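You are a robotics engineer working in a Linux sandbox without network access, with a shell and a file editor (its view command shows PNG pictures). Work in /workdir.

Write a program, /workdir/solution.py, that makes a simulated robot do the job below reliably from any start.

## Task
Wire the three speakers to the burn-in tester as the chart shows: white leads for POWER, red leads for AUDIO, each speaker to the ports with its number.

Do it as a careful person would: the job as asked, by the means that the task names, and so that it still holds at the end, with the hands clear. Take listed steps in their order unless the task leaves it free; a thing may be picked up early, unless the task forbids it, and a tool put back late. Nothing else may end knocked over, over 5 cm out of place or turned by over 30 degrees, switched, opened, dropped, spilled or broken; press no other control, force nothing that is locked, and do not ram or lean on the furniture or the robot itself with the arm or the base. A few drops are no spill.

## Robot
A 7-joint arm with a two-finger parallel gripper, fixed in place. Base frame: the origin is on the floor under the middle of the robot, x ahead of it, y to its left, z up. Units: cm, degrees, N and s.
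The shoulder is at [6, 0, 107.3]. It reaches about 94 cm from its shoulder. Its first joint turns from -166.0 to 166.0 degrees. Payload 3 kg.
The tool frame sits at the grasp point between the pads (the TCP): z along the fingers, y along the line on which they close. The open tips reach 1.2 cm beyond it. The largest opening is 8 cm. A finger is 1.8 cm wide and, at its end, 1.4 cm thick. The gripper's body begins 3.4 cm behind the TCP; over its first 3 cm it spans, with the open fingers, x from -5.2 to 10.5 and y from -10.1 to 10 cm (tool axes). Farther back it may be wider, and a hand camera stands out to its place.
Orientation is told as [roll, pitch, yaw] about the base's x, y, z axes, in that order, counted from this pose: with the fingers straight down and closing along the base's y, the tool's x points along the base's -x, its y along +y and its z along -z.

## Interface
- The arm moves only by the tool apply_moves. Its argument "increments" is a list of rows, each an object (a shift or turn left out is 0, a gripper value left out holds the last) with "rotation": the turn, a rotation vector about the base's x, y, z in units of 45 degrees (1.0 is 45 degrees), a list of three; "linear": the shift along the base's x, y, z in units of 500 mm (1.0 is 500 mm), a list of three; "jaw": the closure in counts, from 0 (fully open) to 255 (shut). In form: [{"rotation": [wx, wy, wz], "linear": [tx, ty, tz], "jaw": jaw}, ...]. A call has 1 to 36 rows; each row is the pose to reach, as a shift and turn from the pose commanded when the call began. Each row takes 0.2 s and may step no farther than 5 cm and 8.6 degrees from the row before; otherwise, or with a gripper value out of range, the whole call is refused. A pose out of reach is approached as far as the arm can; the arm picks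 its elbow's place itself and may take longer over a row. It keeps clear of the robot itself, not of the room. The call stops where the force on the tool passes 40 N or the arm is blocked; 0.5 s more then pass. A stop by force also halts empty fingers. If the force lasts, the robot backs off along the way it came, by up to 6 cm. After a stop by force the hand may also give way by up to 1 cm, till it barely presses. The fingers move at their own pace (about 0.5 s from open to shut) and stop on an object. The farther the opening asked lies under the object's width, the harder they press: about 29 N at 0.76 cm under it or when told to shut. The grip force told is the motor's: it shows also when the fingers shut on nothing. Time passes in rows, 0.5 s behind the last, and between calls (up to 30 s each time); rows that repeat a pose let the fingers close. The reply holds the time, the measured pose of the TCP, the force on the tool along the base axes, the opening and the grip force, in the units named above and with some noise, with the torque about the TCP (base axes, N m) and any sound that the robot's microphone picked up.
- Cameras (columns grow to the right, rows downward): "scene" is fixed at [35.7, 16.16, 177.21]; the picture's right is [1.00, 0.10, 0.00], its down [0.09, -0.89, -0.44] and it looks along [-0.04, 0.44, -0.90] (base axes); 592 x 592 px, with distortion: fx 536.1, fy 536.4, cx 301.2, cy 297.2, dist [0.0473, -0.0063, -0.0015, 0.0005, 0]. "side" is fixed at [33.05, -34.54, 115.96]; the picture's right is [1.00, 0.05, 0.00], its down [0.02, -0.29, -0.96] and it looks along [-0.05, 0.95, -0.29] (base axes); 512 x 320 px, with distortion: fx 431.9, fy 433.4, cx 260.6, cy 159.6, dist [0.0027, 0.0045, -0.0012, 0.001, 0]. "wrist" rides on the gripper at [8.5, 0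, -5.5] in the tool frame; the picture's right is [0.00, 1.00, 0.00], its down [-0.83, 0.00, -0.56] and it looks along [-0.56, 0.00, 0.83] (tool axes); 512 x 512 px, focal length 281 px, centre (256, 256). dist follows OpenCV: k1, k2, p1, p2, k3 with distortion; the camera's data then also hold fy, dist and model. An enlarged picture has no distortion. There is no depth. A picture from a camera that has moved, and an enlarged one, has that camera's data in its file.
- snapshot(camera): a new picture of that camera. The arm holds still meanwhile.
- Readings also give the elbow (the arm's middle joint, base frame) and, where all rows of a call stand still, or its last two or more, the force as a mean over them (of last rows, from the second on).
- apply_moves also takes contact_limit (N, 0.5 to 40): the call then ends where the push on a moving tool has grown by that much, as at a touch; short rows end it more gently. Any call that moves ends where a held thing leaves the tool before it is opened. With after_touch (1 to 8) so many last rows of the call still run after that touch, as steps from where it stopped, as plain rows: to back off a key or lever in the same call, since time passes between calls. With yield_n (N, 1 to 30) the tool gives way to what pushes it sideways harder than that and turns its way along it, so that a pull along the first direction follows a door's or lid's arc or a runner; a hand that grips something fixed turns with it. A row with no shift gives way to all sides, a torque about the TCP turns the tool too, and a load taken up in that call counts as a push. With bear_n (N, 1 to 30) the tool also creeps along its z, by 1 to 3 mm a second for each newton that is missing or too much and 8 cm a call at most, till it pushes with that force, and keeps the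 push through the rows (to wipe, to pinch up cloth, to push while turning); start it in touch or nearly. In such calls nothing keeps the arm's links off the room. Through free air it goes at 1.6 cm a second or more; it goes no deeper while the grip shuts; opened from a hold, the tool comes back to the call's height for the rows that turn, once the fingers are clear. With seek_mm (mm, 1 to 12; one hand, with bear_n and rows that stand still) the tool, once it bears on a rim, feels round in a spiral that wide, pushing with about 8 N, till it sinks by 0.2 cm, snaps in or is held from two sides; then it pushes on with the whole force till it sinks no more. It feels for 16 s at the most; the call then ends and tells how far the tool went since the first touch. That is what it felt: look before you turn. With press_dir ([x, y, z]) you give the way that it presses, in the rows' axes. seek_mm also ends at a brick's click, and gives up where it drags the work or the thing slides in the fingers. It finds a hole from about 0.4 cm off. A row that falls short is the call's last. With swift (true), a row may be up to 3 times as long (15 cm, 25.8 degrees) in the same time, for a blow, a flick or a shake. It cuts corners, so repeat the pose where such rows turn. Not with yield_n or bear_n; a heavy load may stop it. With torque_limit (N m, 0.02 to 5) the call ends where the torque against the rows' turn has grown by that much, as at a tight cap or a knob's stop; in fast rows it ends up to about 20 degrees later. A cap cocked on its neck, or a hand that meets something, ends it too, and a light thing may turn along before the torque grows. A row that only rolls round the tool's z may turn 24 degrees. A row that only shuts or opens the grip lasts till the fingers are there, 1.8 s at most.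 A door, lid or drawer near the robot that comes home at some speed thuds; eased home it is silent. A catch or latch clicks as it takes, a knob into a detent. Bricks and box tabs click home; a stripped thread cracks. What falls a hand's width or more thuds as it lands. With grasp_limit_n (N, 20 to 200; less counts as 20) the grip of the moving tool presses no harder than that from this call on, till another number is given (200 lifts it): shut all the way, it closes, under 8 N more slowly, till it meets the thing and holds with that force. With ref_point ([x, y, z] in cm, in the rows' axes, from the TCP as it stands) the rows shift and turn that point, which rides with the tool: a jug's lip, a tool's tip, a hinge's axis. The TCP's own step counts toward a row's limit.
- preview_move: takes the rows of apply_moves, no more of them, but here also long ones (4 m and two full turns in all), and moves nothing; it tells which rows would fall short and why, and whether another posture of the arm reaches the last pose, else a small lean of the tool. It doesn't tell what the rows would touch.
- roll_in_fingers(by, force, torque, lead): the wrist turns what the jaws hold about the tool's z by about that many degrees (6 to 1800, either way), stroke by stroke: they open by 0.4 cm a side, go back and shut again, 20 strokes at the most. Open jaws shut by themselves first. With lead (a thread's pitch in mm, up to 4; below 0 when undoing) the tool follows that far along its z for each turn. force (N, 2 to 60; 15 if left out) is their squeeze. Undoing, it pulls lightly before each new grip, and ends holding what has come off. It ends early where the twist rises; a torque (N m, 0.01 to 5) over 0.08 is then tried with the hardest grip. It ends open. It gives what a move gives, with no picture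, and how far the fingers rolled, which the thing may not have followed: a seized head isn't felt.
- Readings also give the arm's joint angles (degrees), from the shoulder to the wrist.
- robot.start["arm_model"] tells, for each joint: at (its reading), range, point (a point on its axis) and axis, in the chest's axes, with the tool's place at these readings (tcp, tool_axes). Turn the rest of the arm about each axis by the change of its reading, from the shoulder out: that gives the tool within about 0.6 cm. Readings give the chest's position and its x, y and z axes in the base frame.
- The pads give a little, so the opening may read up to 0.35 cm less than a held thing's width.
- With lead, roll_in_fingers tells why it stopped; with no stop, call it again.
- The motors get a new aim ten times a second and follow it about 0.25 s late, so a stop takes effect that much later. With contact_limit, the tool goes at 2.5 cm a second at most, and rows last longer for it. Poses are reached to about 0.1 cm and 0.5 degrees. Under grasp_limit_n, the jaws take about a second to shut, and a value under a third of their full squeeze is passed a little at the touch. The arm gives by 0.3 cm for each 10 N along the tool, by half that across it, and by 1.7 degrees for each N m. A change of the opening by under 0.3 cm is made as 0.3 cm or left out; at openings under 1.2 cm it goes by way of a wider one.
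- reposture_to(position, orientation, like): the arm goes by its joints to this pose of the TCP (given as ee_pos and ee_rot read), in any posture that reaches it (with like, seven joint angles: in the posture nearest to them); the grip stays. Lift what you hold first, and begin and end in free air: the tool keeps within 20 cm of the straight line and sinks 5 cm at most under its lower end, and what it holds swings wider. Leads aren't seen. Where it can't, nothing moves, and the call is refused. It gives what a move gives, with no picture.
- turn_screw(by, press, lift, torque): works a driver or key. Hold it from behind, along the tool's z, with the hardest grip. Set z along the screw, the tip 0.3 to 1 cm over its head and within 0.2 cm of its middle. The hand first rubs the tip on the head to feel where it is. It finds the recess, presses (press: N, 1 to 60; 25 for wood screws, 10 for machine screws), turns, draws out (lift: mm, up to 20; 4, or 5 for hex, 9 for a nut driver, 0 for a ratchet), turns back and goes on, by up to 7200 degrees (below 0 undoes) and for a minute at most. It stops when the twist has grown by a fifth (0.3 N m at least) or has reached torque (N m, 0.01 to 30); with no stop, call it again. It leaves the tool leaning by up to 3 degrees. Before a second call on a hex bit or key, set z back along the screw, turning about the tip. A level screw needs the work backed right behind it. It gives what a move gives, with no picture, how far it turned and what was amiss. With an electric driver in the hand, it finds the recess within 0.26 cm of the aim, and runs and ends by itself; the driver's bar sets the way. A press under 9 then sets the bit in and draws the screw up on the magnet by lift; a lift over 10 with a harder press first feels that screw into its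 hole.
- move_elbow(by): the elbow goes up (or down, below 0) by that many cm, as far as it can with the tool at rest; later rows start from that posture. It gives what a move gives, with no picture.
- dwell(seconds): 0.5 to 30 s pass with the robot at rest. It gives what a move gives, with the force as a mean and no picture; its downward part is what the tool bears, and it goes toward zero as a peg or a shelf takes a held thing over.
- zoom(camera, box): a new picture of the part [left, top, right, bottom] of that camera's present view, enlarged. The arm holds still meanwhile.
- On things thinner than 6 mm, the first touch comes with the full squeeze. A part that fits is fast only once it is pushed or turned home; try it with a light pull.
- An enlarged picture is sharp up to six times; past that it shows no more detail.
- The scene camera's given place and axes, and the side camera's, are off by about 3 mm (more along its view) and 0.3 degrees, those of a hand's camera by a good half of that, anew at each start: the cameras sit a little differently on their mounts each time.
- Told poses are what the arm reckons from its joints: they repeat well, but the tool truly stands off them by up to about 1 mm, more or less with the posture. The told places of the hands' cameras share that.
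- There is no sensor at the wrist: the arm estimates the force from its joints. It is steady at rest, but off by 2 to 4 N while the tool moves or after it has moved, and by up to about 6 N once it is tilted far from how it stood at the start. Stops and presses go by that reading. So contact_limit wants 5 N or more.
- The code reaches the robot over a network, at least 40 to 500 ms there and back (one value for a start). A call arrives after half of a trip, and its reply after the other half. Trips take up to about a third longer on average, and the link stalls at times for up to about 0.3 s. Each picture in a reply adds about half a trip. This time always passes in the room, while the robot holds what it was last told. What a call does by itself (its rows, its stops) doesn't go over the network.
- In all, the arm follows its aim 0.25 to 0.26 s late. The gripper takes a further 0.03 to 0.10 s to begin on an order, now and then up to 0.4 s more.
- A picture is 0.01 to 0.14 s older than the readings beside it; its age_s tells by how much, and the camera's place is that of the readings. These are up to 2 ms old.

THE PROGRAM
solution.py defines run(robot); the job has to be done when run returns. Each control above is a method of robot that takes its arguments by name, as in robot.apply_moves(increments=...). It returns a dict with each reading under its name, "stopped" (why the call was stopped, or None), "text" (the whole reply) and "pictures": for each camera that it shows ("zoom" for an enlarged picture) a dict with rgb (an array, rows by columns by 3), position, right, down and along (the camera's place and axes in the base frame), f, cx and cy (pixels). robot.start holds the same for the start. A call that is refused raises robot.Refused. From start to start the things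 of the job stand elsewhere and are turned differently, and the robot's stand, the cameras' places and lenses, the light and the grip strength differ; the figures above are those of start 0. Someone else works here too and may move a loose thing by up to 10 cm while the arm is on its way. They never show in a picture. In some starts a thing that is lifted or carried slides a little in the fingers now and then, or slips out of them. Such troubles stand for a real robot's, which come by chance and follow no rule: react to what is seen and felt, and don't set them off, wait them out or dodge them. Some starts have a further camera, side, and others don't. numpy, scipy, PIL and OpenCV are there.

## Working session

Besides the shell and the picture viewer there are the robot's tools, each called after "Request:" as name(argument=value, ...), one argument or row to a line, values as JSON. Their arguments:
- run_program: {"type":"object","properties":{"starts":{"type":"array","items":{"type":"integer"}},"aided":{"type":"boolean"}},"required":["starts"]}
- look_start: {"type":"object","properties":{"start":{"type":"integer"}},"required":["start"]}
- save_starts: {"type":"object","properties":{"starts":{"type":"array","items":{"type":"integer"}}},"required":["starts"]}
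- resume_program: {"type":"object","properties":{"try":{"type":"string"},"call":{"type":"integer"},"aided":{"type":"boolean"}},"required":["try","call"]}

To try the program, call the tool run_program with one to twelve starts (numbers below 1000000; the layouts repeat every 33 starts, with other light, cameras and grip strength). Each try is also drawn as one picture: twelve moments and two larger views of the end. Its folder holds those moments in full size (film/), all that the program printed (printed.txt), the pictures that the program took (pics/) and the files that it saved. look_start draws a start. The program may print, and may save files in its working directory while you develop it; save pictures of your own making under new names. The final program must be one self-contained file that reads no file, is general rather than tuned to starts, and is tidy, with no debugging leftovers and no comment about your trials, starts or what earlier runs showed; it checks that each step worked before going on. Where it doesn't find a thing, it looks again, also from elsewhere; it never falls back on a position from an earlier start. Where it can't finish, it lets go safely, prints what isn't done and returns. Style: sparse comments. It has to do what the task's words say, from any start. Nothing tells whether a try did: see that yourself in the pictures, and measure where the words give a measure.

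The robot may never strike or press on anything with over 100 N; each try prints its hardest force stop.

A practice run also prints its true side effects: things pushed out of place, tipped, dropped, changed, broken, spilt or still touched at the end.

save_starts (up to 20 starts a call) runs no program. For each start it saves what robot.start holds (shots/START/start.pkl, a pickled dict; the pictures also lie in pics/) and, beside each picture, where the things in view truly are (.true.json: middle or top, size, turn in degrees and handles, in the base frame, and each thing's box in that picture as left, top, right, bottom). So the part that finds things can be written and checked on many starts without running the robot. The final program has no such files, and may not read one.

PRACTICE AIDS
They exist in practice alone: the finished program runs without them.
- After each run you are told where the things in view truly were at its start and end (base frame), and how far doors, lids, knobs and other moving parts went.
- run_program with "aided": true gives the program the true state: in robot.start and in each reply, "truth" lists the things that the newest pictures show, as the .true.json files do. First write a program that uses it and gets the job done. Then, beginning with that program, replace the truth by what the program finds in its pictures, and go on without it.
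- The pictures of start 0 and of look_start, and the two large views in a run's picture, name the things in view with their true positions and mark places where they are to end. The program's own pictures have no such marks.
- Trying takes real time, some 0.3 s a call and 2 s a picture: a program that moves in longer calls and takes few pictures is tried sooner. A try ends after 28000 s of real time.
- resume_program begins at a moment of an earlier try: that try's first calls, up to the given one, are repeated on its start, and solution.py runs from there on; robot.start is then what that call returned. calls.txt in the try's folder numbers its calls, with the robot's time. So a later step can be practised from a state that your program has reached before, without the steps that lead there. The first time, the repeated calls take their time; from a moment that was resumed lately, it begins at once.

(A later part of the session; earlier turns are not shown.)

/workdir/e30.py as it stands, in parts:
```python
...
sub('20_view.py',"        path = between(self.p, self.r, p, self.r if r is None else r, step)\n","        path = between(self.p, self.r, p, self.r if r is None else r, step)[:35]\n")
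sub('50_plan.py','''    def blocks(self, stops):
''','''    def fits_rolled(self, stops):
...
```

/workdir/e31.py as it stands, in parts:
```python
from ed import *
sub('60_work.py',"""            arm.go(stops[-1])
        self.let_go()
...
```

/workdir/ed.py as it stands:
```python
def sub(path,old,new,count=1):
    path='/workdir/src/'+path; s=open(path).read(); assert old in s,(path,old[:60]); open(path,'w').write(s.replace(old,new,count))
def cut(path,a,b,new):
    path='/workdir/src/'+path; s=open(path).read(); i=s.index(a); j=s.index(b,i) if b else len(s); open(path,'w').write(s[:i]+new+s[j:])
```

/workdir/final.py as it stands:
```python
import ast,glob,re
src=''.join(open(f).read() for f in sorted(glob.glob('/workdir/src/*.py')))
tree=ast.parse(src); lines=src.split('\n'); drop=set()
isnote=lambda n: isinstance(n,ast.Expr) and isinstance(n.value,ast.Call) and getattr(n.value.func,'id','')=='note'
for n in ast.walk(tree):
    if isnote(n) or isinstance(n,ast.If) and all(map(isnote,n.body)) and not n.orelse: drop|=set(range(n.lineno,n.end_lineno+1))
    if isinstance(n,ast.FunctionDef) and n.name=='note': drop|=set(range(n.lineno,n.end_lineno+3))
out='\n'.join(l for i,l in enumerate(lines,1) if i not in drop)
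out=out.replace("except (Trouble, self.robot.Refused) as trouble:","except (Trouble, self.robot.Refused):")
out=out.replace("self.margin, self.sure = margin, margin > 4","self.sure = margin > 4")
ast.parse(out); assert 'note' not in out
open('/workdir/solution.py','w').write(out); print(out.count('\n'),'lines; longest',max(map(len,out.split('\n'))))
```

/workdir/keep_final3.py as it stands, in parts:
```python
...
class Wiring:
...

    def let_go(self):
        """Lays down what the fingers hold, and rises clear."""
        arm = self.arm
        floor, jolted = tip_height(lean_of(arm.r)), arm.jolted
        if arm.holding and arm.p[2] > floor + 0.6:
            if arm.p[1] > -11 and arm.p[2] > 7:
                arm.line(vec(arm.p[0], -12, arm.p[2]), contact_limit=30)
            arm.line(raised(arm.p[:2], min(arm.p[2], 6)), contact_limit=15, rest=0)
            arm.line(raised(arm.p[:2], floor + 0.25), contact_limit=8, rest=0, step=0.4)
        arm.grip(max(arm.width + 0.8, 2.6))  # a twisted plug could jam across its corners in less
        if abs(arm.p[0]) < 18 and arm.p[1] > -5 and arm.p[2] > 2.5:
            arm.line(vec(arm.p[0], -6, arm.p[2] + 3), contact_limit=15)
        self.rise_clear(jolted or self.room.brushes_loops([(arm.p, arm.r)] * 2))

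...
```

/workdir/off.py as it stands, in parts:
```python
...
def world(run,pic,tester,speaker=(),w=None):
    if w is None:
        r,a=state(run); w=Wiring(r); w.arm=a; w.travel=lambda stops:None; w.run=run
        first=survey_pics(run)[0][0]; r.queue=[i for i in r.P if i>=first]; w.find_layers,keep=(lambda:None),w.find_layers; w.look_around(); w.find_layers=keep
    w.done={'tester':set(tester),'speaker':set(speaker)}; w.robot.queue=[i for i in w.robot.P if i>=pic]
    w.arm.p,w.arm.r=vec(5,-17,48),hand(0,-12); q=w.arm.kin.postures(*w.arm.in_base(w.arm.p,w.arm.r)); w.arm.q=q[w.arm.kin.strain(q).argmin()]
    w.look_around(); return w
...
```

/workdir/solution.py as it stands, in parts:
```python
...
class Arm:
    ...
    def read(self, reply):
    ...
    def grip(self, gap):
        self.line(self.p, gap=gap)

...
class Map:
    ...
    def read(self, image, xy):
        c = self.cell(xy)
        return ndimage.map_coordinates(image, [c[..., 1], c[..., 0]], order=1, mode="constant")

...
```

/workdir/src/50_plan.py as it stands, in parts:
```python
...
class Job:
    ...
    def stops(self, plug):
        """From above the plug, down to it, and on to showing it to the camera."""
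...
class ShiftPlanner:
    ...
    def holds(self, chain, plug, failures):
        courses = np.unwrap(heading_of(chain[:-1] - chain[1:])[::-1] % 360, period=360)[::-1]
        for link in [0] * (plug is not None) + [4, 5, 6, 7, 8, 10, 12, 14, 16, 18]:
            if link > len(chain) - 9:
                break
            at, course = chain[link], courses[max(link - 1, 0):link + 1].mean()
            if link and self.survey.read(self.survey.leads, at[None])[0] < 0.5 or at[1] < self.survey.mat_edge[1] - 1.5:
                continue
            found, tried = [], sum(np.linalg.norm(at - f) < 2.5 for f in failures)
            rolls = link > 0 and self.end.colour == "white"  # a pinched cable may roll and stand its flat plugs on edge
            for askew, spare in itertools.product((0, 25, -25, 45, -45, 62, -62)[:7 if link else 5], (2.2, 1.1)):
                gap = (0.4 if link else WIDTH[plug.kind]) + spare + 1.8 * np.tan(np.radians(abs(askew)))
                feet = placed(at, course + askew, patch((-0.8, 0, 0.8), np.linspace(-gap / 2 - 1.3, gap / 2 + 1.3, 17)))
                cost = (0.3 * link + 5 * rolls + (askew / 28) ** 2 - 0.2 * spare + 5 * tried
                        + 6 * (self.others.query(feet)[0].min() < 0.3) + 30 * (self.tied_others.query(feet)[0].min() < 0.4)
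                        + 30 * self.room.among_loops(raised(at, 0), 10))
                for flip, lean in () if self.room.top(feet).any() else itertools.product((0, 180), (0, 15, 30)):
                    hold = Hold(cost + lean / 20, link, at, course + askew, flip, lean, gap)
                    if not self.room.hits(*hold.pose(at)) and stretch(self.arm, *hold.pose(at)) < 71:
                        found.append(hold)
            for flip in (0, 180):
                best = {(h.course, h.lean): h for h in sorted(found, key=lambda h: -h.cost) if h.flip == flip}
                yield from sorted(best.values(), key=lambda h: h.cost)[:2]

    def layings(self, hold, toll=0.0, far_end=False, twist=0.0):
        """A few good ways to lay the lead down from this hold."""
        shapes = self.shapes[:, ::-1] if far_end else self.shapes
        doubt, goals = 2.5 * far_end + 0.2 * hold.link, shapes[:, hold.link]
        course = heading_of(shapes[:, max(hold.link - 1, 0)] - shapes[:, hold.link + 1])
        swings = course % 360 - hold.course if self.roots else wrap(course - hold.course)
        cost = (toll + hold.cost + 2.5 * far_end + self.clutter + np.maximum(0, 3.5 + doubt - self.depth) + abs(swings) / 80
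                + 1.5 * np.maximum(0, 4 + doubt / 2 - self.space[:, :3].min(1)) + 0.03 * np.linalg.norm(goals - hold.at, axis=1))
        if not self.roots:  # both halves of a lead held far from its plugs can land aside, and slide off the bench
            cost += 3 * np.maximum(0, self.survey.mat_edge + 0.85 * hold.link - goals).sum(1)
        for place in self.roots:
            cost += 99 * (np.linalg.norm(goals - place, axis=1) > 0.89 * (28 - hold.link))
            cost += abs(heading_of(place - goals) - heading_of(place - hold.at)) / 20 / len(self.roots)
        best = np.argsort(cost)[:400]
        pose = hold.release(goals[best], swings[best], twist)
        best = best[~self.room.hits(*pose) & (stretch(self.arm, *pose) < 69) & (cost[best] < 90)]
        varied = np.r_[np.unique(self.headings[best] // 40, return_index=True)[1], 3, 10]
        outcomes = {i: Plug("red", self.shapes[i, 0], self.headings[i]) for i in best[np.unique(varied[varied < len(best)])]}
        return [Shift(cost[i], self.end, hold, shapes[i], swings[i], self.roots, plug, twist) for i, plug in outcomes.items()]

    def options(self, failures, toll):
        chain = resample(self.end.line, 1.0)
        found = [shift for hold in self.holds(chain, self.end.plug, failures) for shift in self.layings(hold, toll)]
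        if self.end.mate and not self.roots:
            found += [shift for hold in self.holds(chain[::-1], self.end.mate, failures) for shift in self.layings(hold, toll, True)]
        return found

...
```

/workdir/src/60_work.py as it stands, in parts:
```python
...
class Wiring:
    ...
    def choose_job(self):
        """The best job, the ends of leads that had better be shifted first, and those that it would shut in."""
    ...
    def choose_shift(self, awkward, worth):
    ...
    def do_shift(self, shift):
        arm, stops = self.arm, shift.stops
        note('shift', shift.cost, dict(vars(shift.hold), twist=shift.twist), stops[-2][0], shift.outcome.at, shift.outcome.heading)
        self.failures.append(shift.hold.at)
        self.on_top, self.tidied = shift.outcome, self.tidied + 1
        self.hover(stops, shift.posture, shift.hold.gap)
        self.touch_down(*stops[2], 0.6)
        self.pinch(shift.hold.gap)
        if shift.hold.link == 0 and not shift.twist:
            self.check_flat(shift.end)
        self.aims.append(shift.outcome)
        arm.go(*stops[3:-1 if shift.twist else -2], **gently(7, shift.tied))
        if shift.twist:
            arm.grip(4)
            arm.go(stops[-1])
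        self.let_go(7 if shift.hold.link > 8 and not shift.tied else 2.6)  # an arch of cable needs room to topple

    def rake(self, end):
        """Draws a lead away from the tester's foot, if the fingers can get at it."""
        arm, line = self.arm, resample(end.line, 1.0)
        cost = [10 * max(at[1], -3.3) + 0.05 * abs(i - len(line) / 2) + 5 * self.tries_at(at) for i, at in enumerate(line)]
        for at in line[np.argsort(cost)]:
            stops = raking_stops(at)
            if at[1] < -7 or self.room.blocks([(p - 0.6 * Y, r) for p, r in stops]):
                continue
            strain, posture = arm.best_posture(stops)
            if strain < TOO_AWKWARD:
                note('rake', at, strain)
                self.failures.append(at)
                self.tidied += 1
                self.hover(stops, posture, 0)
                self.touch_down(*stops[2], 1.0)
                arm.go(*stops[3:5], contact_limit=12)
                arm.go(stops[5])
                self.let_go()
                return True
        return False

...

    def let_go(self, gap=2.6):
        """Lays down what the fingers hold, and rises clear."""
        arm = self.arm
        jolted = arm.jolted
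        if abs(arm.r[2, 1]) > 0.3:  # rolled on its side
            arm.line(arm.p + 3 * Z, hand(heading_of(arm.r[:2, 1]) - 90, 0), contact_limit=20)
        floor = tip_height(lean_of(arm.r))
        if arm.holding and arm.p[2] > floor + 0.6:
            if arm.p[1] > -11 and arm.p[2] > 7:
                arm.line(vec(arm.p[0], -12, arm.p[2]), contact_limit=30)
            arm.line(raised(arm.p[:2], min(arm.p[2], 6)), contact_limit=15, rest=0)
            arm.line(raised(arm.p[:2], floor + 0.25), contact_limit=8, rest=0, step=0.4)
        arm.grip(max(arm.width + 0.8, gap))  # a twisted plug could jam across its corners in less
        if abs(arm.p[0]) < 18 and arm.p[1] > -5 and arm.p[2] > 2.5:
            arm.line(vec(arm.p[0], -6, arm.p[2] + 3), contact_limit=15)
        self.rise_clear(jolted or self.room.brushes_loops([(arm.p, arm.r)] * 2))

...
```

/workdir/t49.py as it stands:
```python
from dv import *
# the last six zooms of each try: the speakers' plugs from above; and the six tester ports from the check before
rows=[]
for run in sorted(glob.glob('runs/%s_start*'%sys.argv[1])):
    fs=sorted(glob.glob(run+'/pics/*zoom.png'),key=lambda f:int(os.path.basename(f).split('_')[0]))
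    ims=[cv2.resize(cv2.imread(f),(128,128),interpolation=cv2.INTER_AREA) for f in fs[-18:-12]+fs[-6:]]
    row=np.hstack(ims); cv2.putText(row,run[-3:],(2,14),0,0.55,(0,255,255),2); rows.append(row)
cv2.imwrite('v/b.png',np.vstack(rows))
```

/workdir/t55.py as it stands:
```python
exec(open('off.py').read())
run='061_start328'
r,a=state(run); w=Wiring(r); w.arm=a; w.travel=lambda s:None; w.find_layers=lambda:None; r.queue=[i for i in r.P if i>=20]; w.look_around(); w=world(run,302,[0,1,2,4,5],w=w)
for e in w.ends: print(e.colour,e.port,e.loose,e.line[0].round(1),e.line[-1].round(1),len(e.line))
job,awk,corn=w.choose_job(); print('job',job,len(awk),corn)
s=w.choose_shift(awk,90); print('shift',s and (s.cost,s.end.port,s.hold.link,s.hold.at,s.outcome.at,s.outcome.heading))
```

View /workdir/v/a.png

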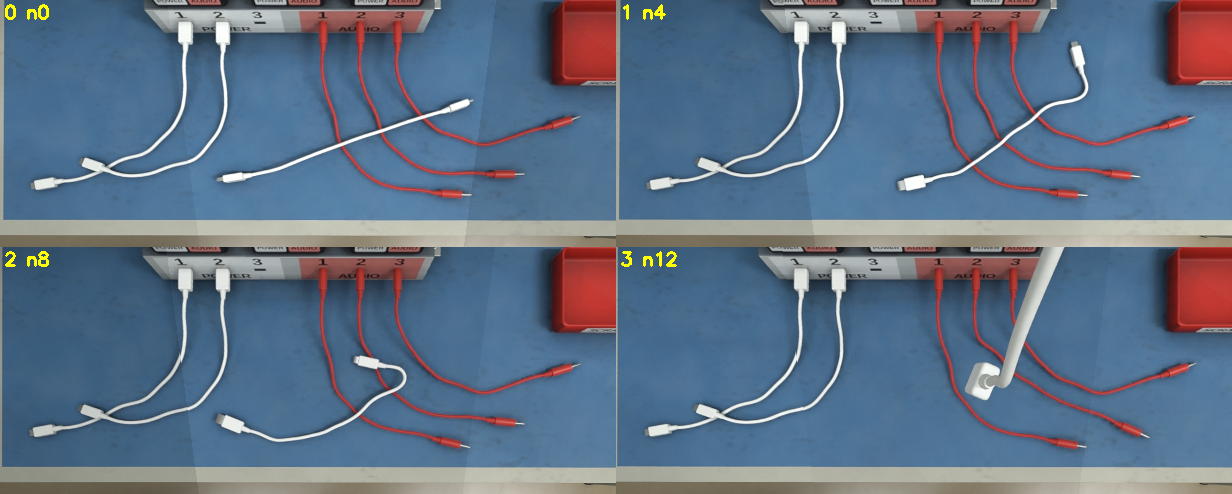

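```bash
cd /workdir && cat > e32.py <<'EOF'
from ed import *
sub('60_work.py',"        self.let_go(7 if shift.hold.link > 8 and not shift.tied else 2.6)  # an arch of cable needs room to topple\n","        self.let_go()\n")
sub('60_work.py',"    def let_go(self, gap=2.6):","    def let_go(self):")
sub('60_work.py',"arm.grip(max(arm.width + 0.8, gap))","arm.grip(max(arm.width + 0.8, 2.6))")
sub('50_plan.py',"""            if link > len(chain) - 9:
""","""            if link > len(chain) - 9 or link > 12 and not self.roots:  # taken by its middle, a loose lead can hook on a finger
""")
sub('50_plan.py',"""            cost += 3 * np.maximum(0, self.survey.mat_edge + 0.85 * hold.link - goals).sum(1)
""","""            cost += 3 * np.maximum(0, self.survey.mat_edge + 0.85 * hold.link - goals).sum(1) + 1.5 * max(0, hold.link - 8)
""")
sub('50_plan.py',"        if self.end.mate and not self.roots:\n","        if not self.roots and (self.end.mate or not self.end.plug):\n")
EOF
python3 e32.py && cat > t60.py <<'EOF'
exec(open('off.py').read())
SHOW=set()
w=world('068_start336',301,[0,1,3,4,5]); job,awk,corn=w.choose_job(); s=w.choose_shift(awk,90); print('shift',s.cost,s.end.port,s.hold.link,s.hold.at,s.stops[-2][0],s.outcome.at,s.outcome.heading)
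EOF
timeout 200 python3 t60.py & timeout 200 python3 t55.py | tail -2; wait; python3 final.py && cp solution.py keep_final4.py && diff keep_final3.py solution.py
```

```text
job None 1 []
shift (np.float64(11.830086533598617), None, 4, array([ 0.87, -9.99]), array([  0., -19.]), 105.00000000000006)
shift 30.607409458189824 None 10 [ 0.56 -8.44] [ 14.32 -13.82   1.38] [ -5. -19.] 105.00000000000006
1730 lines; longest 133
246c246
<         path = between(self.p, self.r, p, self.r if r is None else r, step)
---
>         path = between(self.p, self.r, p, self.r if r is None else r, step)[:35]
875a876,881
>     def fits_rolled(self, stops):
>         """Whether a hand that is rolled on its side keeps clear of the loops, and its wrist of the tester and the bench's things."""
>         wrists = np.array([p - back * r[:, 2] for p, r in route(stops) if abs(r[2, 1]) > 0.3 for back in (20, 25, 30)])
>         around = wrists[:, None, :2] + 9 * direction(np.arange(0, 360, 45))
>         return not (self.brushes_loops(stops[-3:]) or (wrists[:, 1] > -10).any() or (self.top(around) > wrists[:, 2:] - 10).any())
> 
1130c1136
<             if link > len(chain) - 9:
---
>             if link > len(chain) - 9 or link > 12 and not self.roots:  # taken by its middle, a loose lead can hook on a finger
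1158a1165,1166
>         if not self.roots:  # both halves of a lead held far from its plugs can land aside, and slide off the bench
>             cost += 3 * np.maximum(0, self.survey.mat_edge + 0.85 * hold.link - goals).sum(1) + 1.5 * max(0, hold.link - 8)
1172c1180
<         if self.end.mate and not self.roots:
---
>         if not self.roots and (self.end.mate or not self.end.plug):
1378c1386
<             if self.room.blocks(shift.stops) or shift.twist and self.room.brushes_loops(shift.stops[-3:]):
---
>             if self.room.blocks(shift.stops) or shift.twist and not self.room.fits_rolled(shift.stops):
1634c1642,1645
<         floor, jolted = tip_height(lean_of(arm.r)), arm.jolted
---
>         jolted = arm.jolted
>         if abs(arm.r[2, 1]) > 0.3:  # rolled on its side
>             arm.line(arm.p + 3 * Z, hand(heading_of(arm.r[:2, 1]) - 90, 0), contact_limit=20)
>         floor = tip_height(lean_of(arm.r))
```

Request:
run_program(
  starts=[348,349,350,351,352,353,354,355,356,357,358,359],
)

```text
start 348: the program ran to its end; ended at 732 s after 501 calls; force stops 0; side effects: none; picture: runs/072_start348/film.png
truly, at the start (base frame, cm): white power lead middle [18.1, 41.6, 74.2]; wide white plug middle [3.0, 42.8, 74.4], turned 86.0 degrees; slim white plug middle [33.0, 40.5, 74.4], turned -94.0 degrees; red audio lead middle [57.8, 41.8, 74.2]; red plug middle [42.4, 42.1, 74.5], turned 89.0 degrees; red plug middle [73.2, 41.4, 74.5], turned -91.0 degrees; white power lead middle [15.9, 47.3, 74.2]; wide white plug middle [0.7, 47.0, 74.4], turned 91.0 degrees; slim white plug middle [30.9, 47.6, 74.4], turned -89.0 degrees; red audio lead middle [42.9, 54.1, 74.2]; red plug middle [27.6, 52.6, 74.5], turned 96.0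 degrees; red plug middle [58.2, 55.6, 74.5], turned -84.0 degrees; white power lead middle [21.1, 56.2, 74.2]; wide white plug middle [6.3, 53.1, 74.4], turned 102.0 degrees; slim white plug middle [35.8, 59.3, 74.4], turned -78.0 degrees; red audio lead middle [43.2, 62.1, 74.2]
truly, at the end (base frame, cm): white power lead middle [32.3, 55.4, 79.4]; wide white plug middle [27.6, 63.1, 77.0], turned 0.0 degrees; slim white plug middle [34.1, 63.0, 83.8], turned -1.0 degrees; red audio lead middle [39.4, 55.5, 79.7]; red plug middle [44.5, 63.4, 77.0], turned -1.0 degrees; red plug middle [37.9, 63.4, 83.8], turned 0.0 degrees; white power lead middle [22.8, 55.0, 79.1]; wide white plug middle [23.0, 63.1, 77.0], turned 0.0 degrees; slim white plug middle [22.9, 63.0, 83.7], turned 0.0 degrees; red audio lead middle [31.6, 56.8, 78.2]; red plug middle [26.7, 63.4, 83.8], turned -1.0 degrees; red plug middle [39.9, 63.4, 77.0], turned 0.0 degrees; white power lead middle [40.4, 56.7, 78.6]; wide white plug middle [32.1, 63.1, 77.0], turned 0.0 degrees; slim white plug middle [45.3, 63.0, 83.8], turned 0.0 degrees; red audio lead middle [49.1, 55.0, 79.7]
All six leads are plugged in at both ends.

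start 349: the program ran to its end; ended at 903 s after 531 calls; force stops 0; side effects: none; picture: runs/072_start349/film.png
truly, at the start (base frame, cm): white power lead middle [10.1, 48.1, 74.2]; wide white plug middle [-0.9, 58.5, 74.4], turned 47.0 degrees; slim white plug middle [21.0, 37.8, 74.4], turned -133.0 degrees; red audio lead middle [48.1, 21.7, 74.4]; red plug middle [34.8, 29.4, 74.6], turned 58.0 degrees; red plug middle [61.7, 14.4, 74.5], turned -119.0 degrees; white power lead middle [28.8, 52.3, 74.2]; wide white plug middle [17.4, 62.4, 74.4], turned 49.0 degrees; slim white plug middle [40.0, 42.4, 74.4], turned -132.0 degrees; red audio lead middle [40.8, 24.4, 74.2]; red plug middle [30.6, 36.0, 74.5], turned 41.0 degrees; red plug middle [50.9, 12.8, 74.5], turned -139.0 degrees; white power lead middle [17.8, 58.1, 74.2]; wide white plug middle [10.1, 71.2, 74.4], turned 30.0 degrees; slim white plug middle [25.4, 45.2, 74.4], turned -150.0 degrees; red audio lead middle [45.6, 42.5, 74.3]
truly, at the end (base frame, cm): white power lead middle [37.3, 43.5, 78.6]; wide white plug middle [35.6, 53.7, 77.0], turned -43.0 degrees; slim white plug middle [44.8, 44.3, 83.8], turned -44.0 degrees; red audio lead middle [30.9, 49.6, 78.3]; red plug middle [41.2, 48.4, 77.0], turned 134.0 degrees; red plug middle [31.9, 57.8, 83.8], turned 135.0 degrees; white power lead middle [23.3, 54.6, 79.1]; wide white plug middle [29.0, 60.3, 77.0], turned -45.0 degrees; slim white plug middle [28.9, 60.2, 83.8], turned -45.0 degrees; red audio lead middle [35.4, 43.0, 79.9]; red plug middle [44.5, 45.2, 77.0], turned -45.0 degrees; red plug middle [39.8, 49.8, 83.8], turned -45.0 degrees; white power lead middle [30.4, 48.1, 79.4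]; wide white plug middle [32.3, 57.0, 76.9], turned -43.0 degrees; slim white plug middle [36.8, 52.3, 83.8], turned -46.0 degrees; red audio lead middle [42.0, 36.0, 79.2]
All six leads are plugged in at both ends.

start 350: the program ran to its end; ended at 4319 s after 2437 calls; force stops 3, the hardest at 40 N; side effects: none; picture: runs/072_start350/film.png
truly, at the start (base frame, cm): white power lead middle [5.6, 51.6, 74.2]; wide white plug middle [-5.2, 62.2, 74.4], turned 45.0 degrees; slim white plug middle [16.3, 41.0, 74.4], turned -135.0 degrees; red audio lead middle [37.6, 28.8, 74.2]; red plug middle [24.5, 36.9, 74.5], turned 58.0 degrees; red plug middle [50.7, 20.6, 74.5], turned -122.0 degrees; white power lead middle [22.8, 60.7, 74.4]; wide white plug middle [13.8, 72.9, 74.7], turned 38.0 degrees; slim white plug middle [31.6, 48.6, 74.4], turned -144.0 degrees; red audio lead middle [35.1, 53.4, 74.4]; red plug middle [25.0, 65.1, 74.5], turned 41.0 degrees; red plug middle [46.3, 42.9, 74.5], turned -132.0 degrees; white power lead middle [17.4, 67.3, 74.2]; wide white plug middle [9.9, 80.5, 74.4], turned 30.0 degrees; slim white plug middle [24.9, 54.3, 74.4], turned -148.0 degrees; red audio lead middle [34.6, 41.4, 74.2]
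truly, at the end (base frame, cm): white power lead middle [28.7, 50.9, 78.8]; wide white plug middle [28.5, 60.8, 77.0], turned -44.0 degrees; slim white plug middle [37.7, 51.4, 83.8], turned -44.0 degrees; red audio lead middle [28.3, 50.4, 79.3]; red plug middle [37.4, 52.3, 77.0], turned -45.0 degrees; red plug middle [32.7, 56.9, 83.8], turned -45.0 degrees; white power lead middle [11.6, 57.4, 75.9]; wide white plug middle [21.7, 67.1, 76.9], turned -45.0 degrees; slim white plug middle [0.3, 51.3, 72.5], turned -139.0 degrees; red audio lead middle [35.2, 42.7, 79.1]; red plug middle [40.7, 49.0, 83.8], turned -45.0 degrees; red plug middle [40.6, 49.0, 77.0], turned -45.0 degrees; white power lead middle [11.3, 68.9, 74.6]; wide white plug middle [1.2, 77.7, 74.7], turned 85.0 degrees; slim white plug middle [15.5, 68.9, 74.5], turned -151.0 degrees; red audio lead middle [24.1, 57.6, 78.0]
Not done: the POWER lead 2 is not in the tester; the POWER lead 1 is not in the speaker; the POWER lead 2 is not in the speaker.

start 351: the program ran to its end; ended at 857 s after 548 calls; force stops 1, the hardest at 40 N; side effects: none; picture: runs/072_start351/film.png
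truly, at the start (base frame, cm): white power lead middle [7.7, 51.2, 74.2]; wide white plug middle [-2.3, 62.6, 74.4], turned 41.0 degrees; slim white plug middle [17.5, 39.8, 74.4], turned -139.0 degrees; red audio lead middle [32.1, 32.9, 74.3]; red plug middle [21.1, 43.7, 74.5], turned 46.0 degrees; red plug middle [42.7, 21.8, 74.5], turned -136.0 degrees; white power lead middle [24.0, 58.3, 74.4]; wide white plug middle [13.6, 69.2, 74.4], turned 49.0 degrees; slim white plug middle [33.3, 46.5, 74.4], turned -142.0 degrees; red audio lead middle [32.0, 46.2, 74.8]; red plug middle [20.9, 37.1, 74.5], turned -33.0 degrees; red plug middle [45.6, 45.2, 74.5], turned 59.0 degrees; white power lead middle [19.9, 60.3, 74.2]; wide white plug middle [6.7, 67.7, 74.4], turned 60.0 degrees; slim white plug middle [33.0, 52.9, 74.4], turned -120.0 degrees; red audio lead middle [36.5, 46.9, 74.4]
truly, at the end (base frame, cm): white power lead middle [16.2, 61.5, 79.0]; wide white plug middle [22.0, 67.3, 77.0], turned -44.0 degrees; slim white plug middle [21.8, 67.3, 83.7], turned -45.0 degrees; red audio lead middle [28.2, 50.4, 79.6]; red plug middle [37.4, 52.3, 77.0], turned -45.0 degrees; red plug middle [32.7, 56.9, 83.8], turned -45.0 degrees; white power lead middle [23.4, 55.2, 79.3]; wide white plug middle [25.2, 64.1, 76.9], turned -44.0 degrees; slim white plug middle [29.8, 59.3, 83.8], turned -45.0 degrees; red audio lead middle [35.5, 42.7, 79.1]; red plug middle [40.6, 49.0, 77.0], turned 135.0 degrees; red plug middle [40.7, 49.0, 83.8], turned 135.0 degrees; white power lead middle [29.9, 50.5, 78.5]; wide white plug middle [28.5, 60.8, 77.0], turned -44.0 degrees; slim white plug middle [37.7, 51.4, 83.8], turned -45.0 degrees; red audio lead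 middle [23.8, 56.2, 78.0]
All six leads are plugged in at both ends.

start 352: the program ran to its end; ended at 744 s after 514 calls; force stops 0; side effects: none; picture: runs/072_start352/film.png
truly, at the start (base frame, cm): white power lead middle [24.1, 56.5, 74.2]; wide white plug middle [13.9, 67.6, 74.4], turned 42.0 degrees; slim white plug middle [34.2, 45.4, 74.4], turned -138.0 degrees; red audio lead middle [62.0, 33.7, 74.5]; red plug middle [60.0, 48.9, 74.5], turned -179.0 degrees; red plug middle [67.1, 19.3, 74.5], turned 28.0 degrees; white power lead middle [29.0, 66.8, 74.4]; wide white plug middle [23.3, 80.7, 74.4], turned 24.0 degrees; slim white plug middle [35.1, 53.1, 74.4], turned -152.0 degrees; red audio lead middle [50.7, 38.2, 74.3]; red plug middle [41.3, 50.4, 74.5], turned 35.0 degrees; red plug middle [60.5, 26.3, 74.5], turned -140.0 degrees; white power lead middle [28.9, 67.5, 74.2]; wide white plug middle [18.3, 78.2, 74.4], turned 35.0 degrees; slim white plug middle [39.3, 56.8, 74.4], turned -148.0 degrees; red audio lead middle [54.1, 53.2, 74.7]
truly, at the end (base frame, cm): white power lead middle [33.8, 65.2, 79.4]; wide white plug middle [39.6, 70.9, 77.0], turned -45.0 degrees; slim white plug middle [39.5, 70.8, 83.8], turned -45.0 degrees; red audio lead middle [41.7, 59.3, 78.5]; red plug middle [42.5, 68.4, 83.8], turned -46.0 degrees; red plug middle [51.8, 59.0, 77.0], turned -45.0 degrees; white power lead middle [40.4, 59.1, 79.2]; wide white plug middle [42.9, 67.6, 77.0], turned -45.0 degrees; slim white plug middle [47.4, 62.9, 83.8], turned -45.0 degrees; red audio lead middle [45.9, 54.0, 79.6]; red plug middle [55.1, 55.8, 77.0], turned -45.0 degrees; red plug middle [50.4, 60.5,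 83.8], turned -45.0 degrees; white power lead middle [47.1, 54.0, 78.7]; wide white plug middle [46.1, 64.4, 77.0], turned -45.0 degrees; slim white plug middle [55.4, 55.0, 83.9], turned -45.0 degrees; red audio lead middle [53.2, 45.9, 79.8]
All six leads are plugged in at both ends.

start 353: the program ran to its end; ended at 870 s after 495 calls; force stops 0; side effects: none; picture: runs/072_start353/film.png
truly, at the start (base frame, cm): white power lead middle [10.4, 54.8, 74.2]; wide white plug middle [0.3, 66.1, 74.4], turned 42.0 degrees; slim white plug middle [20.5, 43.6, 74.4], turned -138.0 degrees; red audio lead middle [52.7, 32.5, 74.2]; red plug middle [46.3, 46.5, 74.5], turned 24.0 degrees; red plug middle [59.1, 18.5, 74.5], turned -155.0 degrees; white power lead middle [14.6, 59.0, 74.2]; wide white plug middle [3.9, 69.7, 74.4], turned 45.0 degrees; slim white plug middle [25.2, 48.3, 74.4], turned -135.0 degrees; red audio lead middle [40.0, 44.4, 74.2]; red plug middle [29.5, 55.7, 74.5], turned 43.0 degrees; red plug middle [50.5, 33.2, 74.5], turned -137.0 degrees; white power lead middle [29.1, 64.9, 74.2]; wide white plug middle [17.9, 75.0, 74.4], turned 48.0 degrees; slim white plug middle [40.3, 54.8, 74.4], turned -132.0 degrees; red audio lead middle [39.7, 33.4, 74.2]
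truly, at the end (base frame, cm): white power lead middle [30.5, 55.2, 79.6]; wide white plug middle [32.3, 64.1, 77.0], turned -45.0 degrees; slim white plug middle [36.8, 59.3, 83.9], turned -45.0 degrees; red audio lead middle [41.7, 43.1, 79.9]; red plug middle [47.7, 49.0, 77.0], turned -45.0 degrees; red plug middle [47.7, 49.0, 83.8], turned -45.0 degrees; white power lead middle [36.9, 50.5, 78.6]; wide white plug middle [35.5, 60.8, 77.0], turned -45.0 degrees; slim white plug middle [44.8, 51.4, 83.8], turned -45.0 degrees; red audio lead middle [35.4, 50.1, 79.5]; red plug middle [39.8, 56.9, 83.8], turned -45.0 degrees; red plug middle [44.5, 52.3, 77.0], turned -45.0 degrees; white power lead middle [23.3, 61.7, 79.2]; wide white plug middle [29.0, 67.3, 77.0], turned -44.0 degrees; slim white plug middle [28.9, 67.3, 83.9], turned -45.0 degrees; red audio lead middle [30.8, 56.2, 78.3]
All six leads are plugged in at both ends.

start 354: the program ran to its end; ended at 956 s after 609 calls; force stops 0; side effects: none; picture: runs/072_start354/film.png
truly, at the start (base frame, cm): white power lead middle [55.1, 13.6, 74.2]; wide white plug middle [53.8, 28.7, 74.4], turned 5.0 degrees; slim white plug middle [56.2, -1.4, 74.4], turned -175.0 degrees; red audio lead middle [59.4, 0.0, 74.2]; red plug middle [57.4, 15.3, 74.5], turned 7.0 degrees; red plug middle [61.4, -15.3, 74.5], turned -173.0 degrees; white power lead middle [51.7, 26.8, 74.2]; wide white plug middle [52.2, 42.0, 74.4], turned -2.0 degrees; slim white plug middle [51.1, 11.8, 74.4], turned 178.0 degrees; red audio lead middle [48.8, -8.2, 74.2]; red plug middle [45.8, 6.9, 74.5], turned 11.0 degrees; red plug middle [51.7, -23.3, 74.5], turned -169.0 degrees; white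 power lead middle [66.0, 23.4, 74.2]; wide white plug middle [66.7, 38.5, 74.4], turned -3.0 degrees; slim white plug middle [65.3, 8.4, 74.4], turned 177.0 degrees; red audio lead middle [65.8, 0.6, 74.2]
truly, at the end (base frame, cm): white power lead middle [61.6, 5.0, 78.4]; wide white plug middle [68.1, 12.9, 77.0], turned -90.0 degrees; slim white plug middle [68.0, -0.3, 83.9], turned -90.0 degrees; red audio lead middle [61.0, 11.9, 80.0]; red plug middle [68.4, 18.3, 83.8], turned 159.0 degrees; red plug middle [68.4, 5.1, 77.0], turned -90.0 degrees; white power lead middle [60.4, 13.0, 79.3]; wide white plug middle [68.1, 17.5, 76.9], turned -89.0 degrees; slim white plug middle [68.0, 10.9, 83.9], turned -90.0 degrees; red audio lead middle [60.6, 5.8, 80.1]; red plug middle [68.4, 0.5, 77.0], turned -90.0 degrees; red plug middle [68.4, 7.1, 83.8], turned -90.0 degrees; white power lead middle [60.1, 22.0, 79.0]; wide white plug middle [68.1, 22.0, 77.0], turned -87.0 degrees; slim white plug middle [68.0, 22.1, 83.8], turned -90.0 degrees; red audio lead middle [59.9, -4.3, 79.7]
All six leads are plugged in at both ends.

start 355: the program ran to its end; ended at 877 s after 544 calls; force stops 0; side effects: none; picture: runs/072_start355/film.png
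truly, at the start (base frame, cm): white power lead middle [8.1, 42.8, 74.2]; wide white plug middle [-2.8, 53.2, 74.4], turned 46.0 degrees; slim white plug middle [19.0, 32.4, 74.4], turned -134.0 degrees; red audio lead middle [43.7, 20.2, 74.3]; red plug middle [30.2, 27.6, 74.5], turned 59.0 degrees; red plug middle [57.2, 12.7, 74.5], turned -119.0 degrees; white power lead middle [9.7, 49.2, 74.2]; wide white plug middle [-1.2, 59.8, 74.4], turned 46.0 degrees; slim white plug middle [20.4, 38.7, 74.4], turned -134.0 degrees; red audio lead middle [32.9, 35.0, 74.7]; red plug middle [30.1, 50.2, 74.5], turned -170.0 degrees; red plug middle [35.1, 19.9, 74.5], turned 3.0 degrees; white power lead middle [21.8, 50.8, 74.2]; wide white plug middle [11.2, 61.5, 74.4], turned 40.0 degrees; slim white plug middle [34.0, 42.5, 74.4], turned -116.0 degrees; red audio lead middle [37.6, 31.5, 74.3]
truly, at the end (base frame, cm): white power lead middle [26.6, 45.1, 78.2]; wide white plug middle [28.7, 53.5, 77.0], turned -45.0 degrees; slim white plug middle [33.3, 48.8, 83.8], turned -45.0 degrees; red audio lead middle [28.3, 43.9, 79.6]; red plug middle [37.7, 44.9, 77.0], turned -45.0 degrees; red plug middle [28.3, 54.2, 83.8], turned -45.0 degrees; white power lead middle [19.7, 51.0, 79.2]; wide white plug middle [25.5, 56.7, 77.0], turned -45.0 degrees; slim white plug middle [25.4, 56.6, 83.8], turned -45.0 degrees; red audio lead middle [32.0, 39.6, 79.3]; red plug middle [36.3, 46.3, 83.8], turned 135.0 degrees; red plug middle [40.9, 41.7, 77.0], turned 135.0 degrees; white power lead middle [33.4, 40.0, 78.7]; wide white plug middle [32.0, 50.2, 77.0], turned -44.0 degrees; slim white plug middle [41.2, 40.8, 83.8], turned -45.0 degrees; red audio lead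 middle [38.4, 32.2, 79.8]
All six leads are plugged in at both ends.

start 356: the program ran to its end; ended at 967 s after 570 calls; force stops 0; side effects: none; picture: runs/072_start356/film.png
truly, at the start (base frame, cm): white power lead middle [47.9, 42.7, 74.2]; wide white plug middle [47.9, 57.8, 74.4], turned 0.0 degrees; slim white plug middle [47.9, 27.7, 74.4], turned 180.0 degrees; red audio lead middle [52.3, -1.7, 74.2]; red plug middle [49.9, 13.5, 74.5], turned 9.0 degrees; red plug middle [54.5, -16.9, 74.5], turned -171.0 degrees; white power lead middle [52.0, 41.4, 74.2]; wide white plug middle [52.0, 56.6, 74.4], turned 0.0 degrees; slim white plug middle [52.0, 26.4, 74.4], turned -180.0 degrees; red audio lead middle [64.0, 19.3, 74.3]; red plug middle [60.2, 34.2, 74.5], turned 17.0 degrees; red plug middle [66.6, 4.2, 74.5], turned -172.0 degrees; white power lead middle [57.2, 44.9, 74.2]; wide white plug middle [57.4, 60.1, 74.4], turned -1.0 degrees; slim white plug middle [57.0, 29.9, 74.4], turned 179.0 degrees; red audio lead middle [60.2, 6.9, 74.2]
truly, at the end (base frame, cm): white power lead middle [60.6, 27.4, 79.4]; wide white plug middle [68.1, 32.5, 77.0], turned -90.0 degrees; slim white plug middle [68.0, 26.0, 83.8], turned -91.0 degrees; red audio lead middle [60.4, 20.3, 80.0]; red plug middle [68.4, 15.5, 77.0], turned -90.0 degrees; red plug middle [68.4, 22.1, 83.8], turned -90.0 degrees; white power lead middle [60.0, 37.1, 79.4]; wide white plug middle [68.1, 37.1, 77.0], turned -90.0 degrees; slim white plug middle [68.0, 37.2, 83.9], turned -90.0 degrees; red audio lead middle [59.9, 11.5, 79.8]; red plug middle [68.4, 10.9, 77.0], turned -90.0 degrees; red plug middle [68.4, 10.9, 83.8],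 turned -90.0 degrees; white power lead middle [61.9, 19.5, 78.7]; wide white plug middle [68.1, 27.9, 77.0], turned -88.0 degrees; slim white plug middle [68.0, 14.7, 83.8], turned -89.0 degrees; red audio lead middle [61.5, 28.1, 78.3]
All six leads are plugged in at both ends.

start 357: the program ran to its end; ended at 800 s after 513 calls; force stops 0; side effects: none; picture: runs/072_start357/film.png
truly, at the start (base frame, cm): white power lead middle [65.5, 33.0, 74.2]; wide white plug middle [63.3, 48.0, 74.4], turned 8.0 degrees; slim white plug middle [67.6, 18.2, 74.4], turned -172.0 degrees; red audio lead middle [54.6, 5.7, 74.2]; red plug middle [54.5, 21.1, 74.5], turned 1.0 degrees; red plug middle [54.8, -9.7, 74.5], turned -179.0 degrees; white power lead middle [50.9, 33.0, 74.2]; wide white plug middle [50.6, 48.1, 74.4], turned 1.0 degrees; slim white plug middle [51.1, 17.9, 74.4], turned -179.0 degrees; red audio lead middle [58.2, 6.6, 74.2]; red plug middle [57.6, 22.0, 74.5], turned 2.0 degrees; red plug middle [58.7, -8.8, 74.5], turned -178.0 degrees; white power lead middle [66.4, 44.5, 74.2]; wide white plug middle [66.0, 59.6, 74.4], turned 2.0 degrees; slim white plug middle [66.8, 29.5, 74.4], turned -178.0 degrees; red audio lead middle [62.5, 9.9, 74.2]
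truly, at the end (base frame, cm): white power lead middle [65.1, 37.1, 79.0]; wide white plug middle [73.1, 37.1, 77.0], turned -88.0 degrees; slim white plug middle [73.0, 37.1, 83.8], turned -90.0 degrees; red audio lead middle [65.5, 20.6, 79.7]; red plug middle [73.4, 15.5, 77.0], turned -90.0 degrees; red plug middle [73.4, 22.1, 83.8], turned -90.0 degrees; white power lead middle [65.4, 28.0, 79.1]; wide white plug middle [73.1, 32.5, 77.0], turned -90.0 degrees; slim white plug middle [73.0, 25.9, 83.8], turned -90.0 degrees; red audio lead middle [65.0, 10.5, 79.7]; red plug middle [73.4, 10.9, 77.0], turned -90.0 degrees; red plug middle [73.4, 10.9, 83.8], turned -90.0 degrees; white power lead middle [67.0, 19.6, 78.5]; wide white plug middle [73.1, 27.9, 77.0], turned -89.0 degrees; slim white plug middle [73.0, 14.7, 83.8], turned -90.0 degrees; red audio lead middle [67.1, 28.9, 78.9]
All six leads are plugged in at both ends.

start 358: the program ran to its end; ended at 819 s after 541 calls; force stops 0; side effects: none; picture: runs/072_start358/film.png
truly, at the start (base frame, cm): white power lead middle [41.1, 49.7, 74.2]; wide white plug middle [41.0, 64.8, 74.4], turned 0.0 degrees; slim white plug middle [41.1, 34.7, 74.4], turned -180.0 degrees; red audio lead middle [54.4, 21.5, 74.5]; red plug middle [53.0, 36.9, 74.5], turned -175.0 degrees; red plug middle [55.8, 6.1, 74.5], turned 2.0 degrees; white power lead middle [54.9, 44.8, 74.4]; wide white plug middle [47.1, 57.8, 74.4], turned 24.0 degrees; slim white plug middle [63.0, 32.2, 74.4], turned -150.0 degrees; red audio lead middle [46.7, 15.2, 74.2]; red plug middle [44.9, 30.5, 74.5], turned 7.0 degrees; red plug middle [48.5, -0.1, 74.5], turned -173.0 degrees; white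 power lead middle [57.7, 37.6, 74.2]; wide white plug middle [56.4, 52.6, 74.4], turned 6.0 degrees; slim white plug middle [59.4, 22.7, 74.4], turned -167.0 degrees; red audio lead middle [54.0, 13.4, 74.3]
truly, at the end (base frame, cm): white power lead middle [55.0, 42.1, 79.5]; wide white plug middle [63.1, 42.1, 77.0], turned -89.0 degrees; slim white plug middle [63.0, 42.1, 83.9], turned -90.0 degrees; red audio lead middle [55.0, 15.7, 79.6]; red plug middle [63.4, 15.9, 77.0], turned 88.0 degrees; red plug middle [63.4, 15.9, 83.8], turned -89.0 degrees; white power lead middle [55.4, 33.1, 79.0]; wide white plug middle [63.1, 37.5, 77.0], turned -89.0 degrees; slim white plug middle [63.0, 30.9, 83.8], turned -90.0 degrees; red audio lead middle [55.6, 25.7, 79.6]; red plug middle [63.4, 20.5, 77.0], turned -90.0 degrees; red plug middle [63.4, 27.1, 83.8], turned -90.0 degrees; white power lead middle [56.9, 24.6, 78.4]; wide white plug middle [63.1, 32.9, 77.0], turned -90.0 degrees; slim white plug middle [63.0, 19.7, 83.8], turned -90.0 degrees; red audio lead middle [56.7, 32.1, 78.3]
All six leads are plugged in at both ends.

start 359: the program ran to its end; ended at 856 s after 499 calls; force stops 0; side effects: none; picture: runs/072_start359/film.png
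truly, at the start (base frame, cm): white power lead middle [13.5, 60.4, 74.2]; wide white plug middle [3.7, 71.9, 74.4], turned 40.0 degrees; slim white plug middle [23.2, 48.9, 74.4], turned -140.0 degrees; red audio lead middle [40.5, 35.2, 74.2]; red plug middle [30.0, 46.5, 74.5], turned 43.0 degrees; red plug middle [51.0, 23.9, 74.5], turned -137.0 degrees; white power lead middle [18.1, 62.5, 74.2]; wide white plug middle [7.4, 73.2, 74.4], turned 45.0 degrees; slim white plug middle [28.7, 51.9, 74.4], turned -135.0 degrees; red audio lead middle [42.6, 46.2, 74.5]; red plug middle [35.4, 59.8, 74.5], turned 26.0 degrees; red plug middle [51.0, 33.2, 74.5], turned -146.0 degrees; white power lead middle [33.9, 67.4, 74.2]; wide white plug middle [26.4, 80.6, 74.4], turned 27.0 degrees; slim white plug middle [42.6, 55.2, 74.4], turned -141.0 degrees; red audio lead middle [48.3, 40.0, 74.3]
truly, at the end (base frame, cm): white power lead middle [40.6, 54.0, 78.6]; wide white plug middle [39.1, 64.4, 77.0], turned -45.0 degrees; slim white plug middle [48.3, 55.0, 83.7], turned -45.0 degrees; red audio lead middle [38.8, 54.0, 79.5]; red plug middle [43.3, 60.5, 83.8], turned -45.0 degrees; red plug middle [48.0, 55.8, 77.0], turned -45.0 degrees; white power lead middle [33.5, 59.0, 79.3]; wide white plug middle [35.8, 67.6, 76.9], turned -44.0 degrees; slim white plug middle [40.4, 62.9, 83.9], turned -45.0 degrees; red audio lead middle [45.5, 46.3, 79.8]; red plug middle [51.3, 52.5, 83.8], turned -45.0 degrees; red plug middle [51.2, 52.5, 77.0], turned -45.0 degrees; white power lead middle [27.1, 65.0, 79.2]; wide white plug middle [32.5, 70.9, 77.0], turned -44.0 degrees; slim white plug middle [32.4, 70.8, 83.9], turned -45.0 degrees; red audio lead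 middle [34.4, 59.7, 78.5]
All six leads are plugged in at both ends.
```

```bash
cd /workdir && python3 t49.py 072; cmp solution.py keep_final4.py && echo same
```

```text
same
```

View /workdir/v/b.png

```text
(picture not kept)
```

```bash
cd /workdir; cmp solution.py keep_final4.py && cmp solution.py runs/072_start359/solution.py && echo "solution.py is the file that was run"; grep -nE "open\(|pickle|note\(|truth" solution.py; python3 t50.py 072_start350 "3,5,6,7,8,9,10,12,14,16,18,20,23,26,30,35,40,50,60,70,-1" 3 | cut -c1-200
```

```text
solution.py is the file that was run
100 [20, 43, 63, 111, 155, 176, 214, 235, 273, 311, 352, 375, 392, 412, 430, 450, 489, 507, 531, 549, 573, 591, 631, 648, 666, 713, 751, 769, 786, 804, 858, 870, 900, 931, 956, 981, 1007, 1032, 1058, 
```

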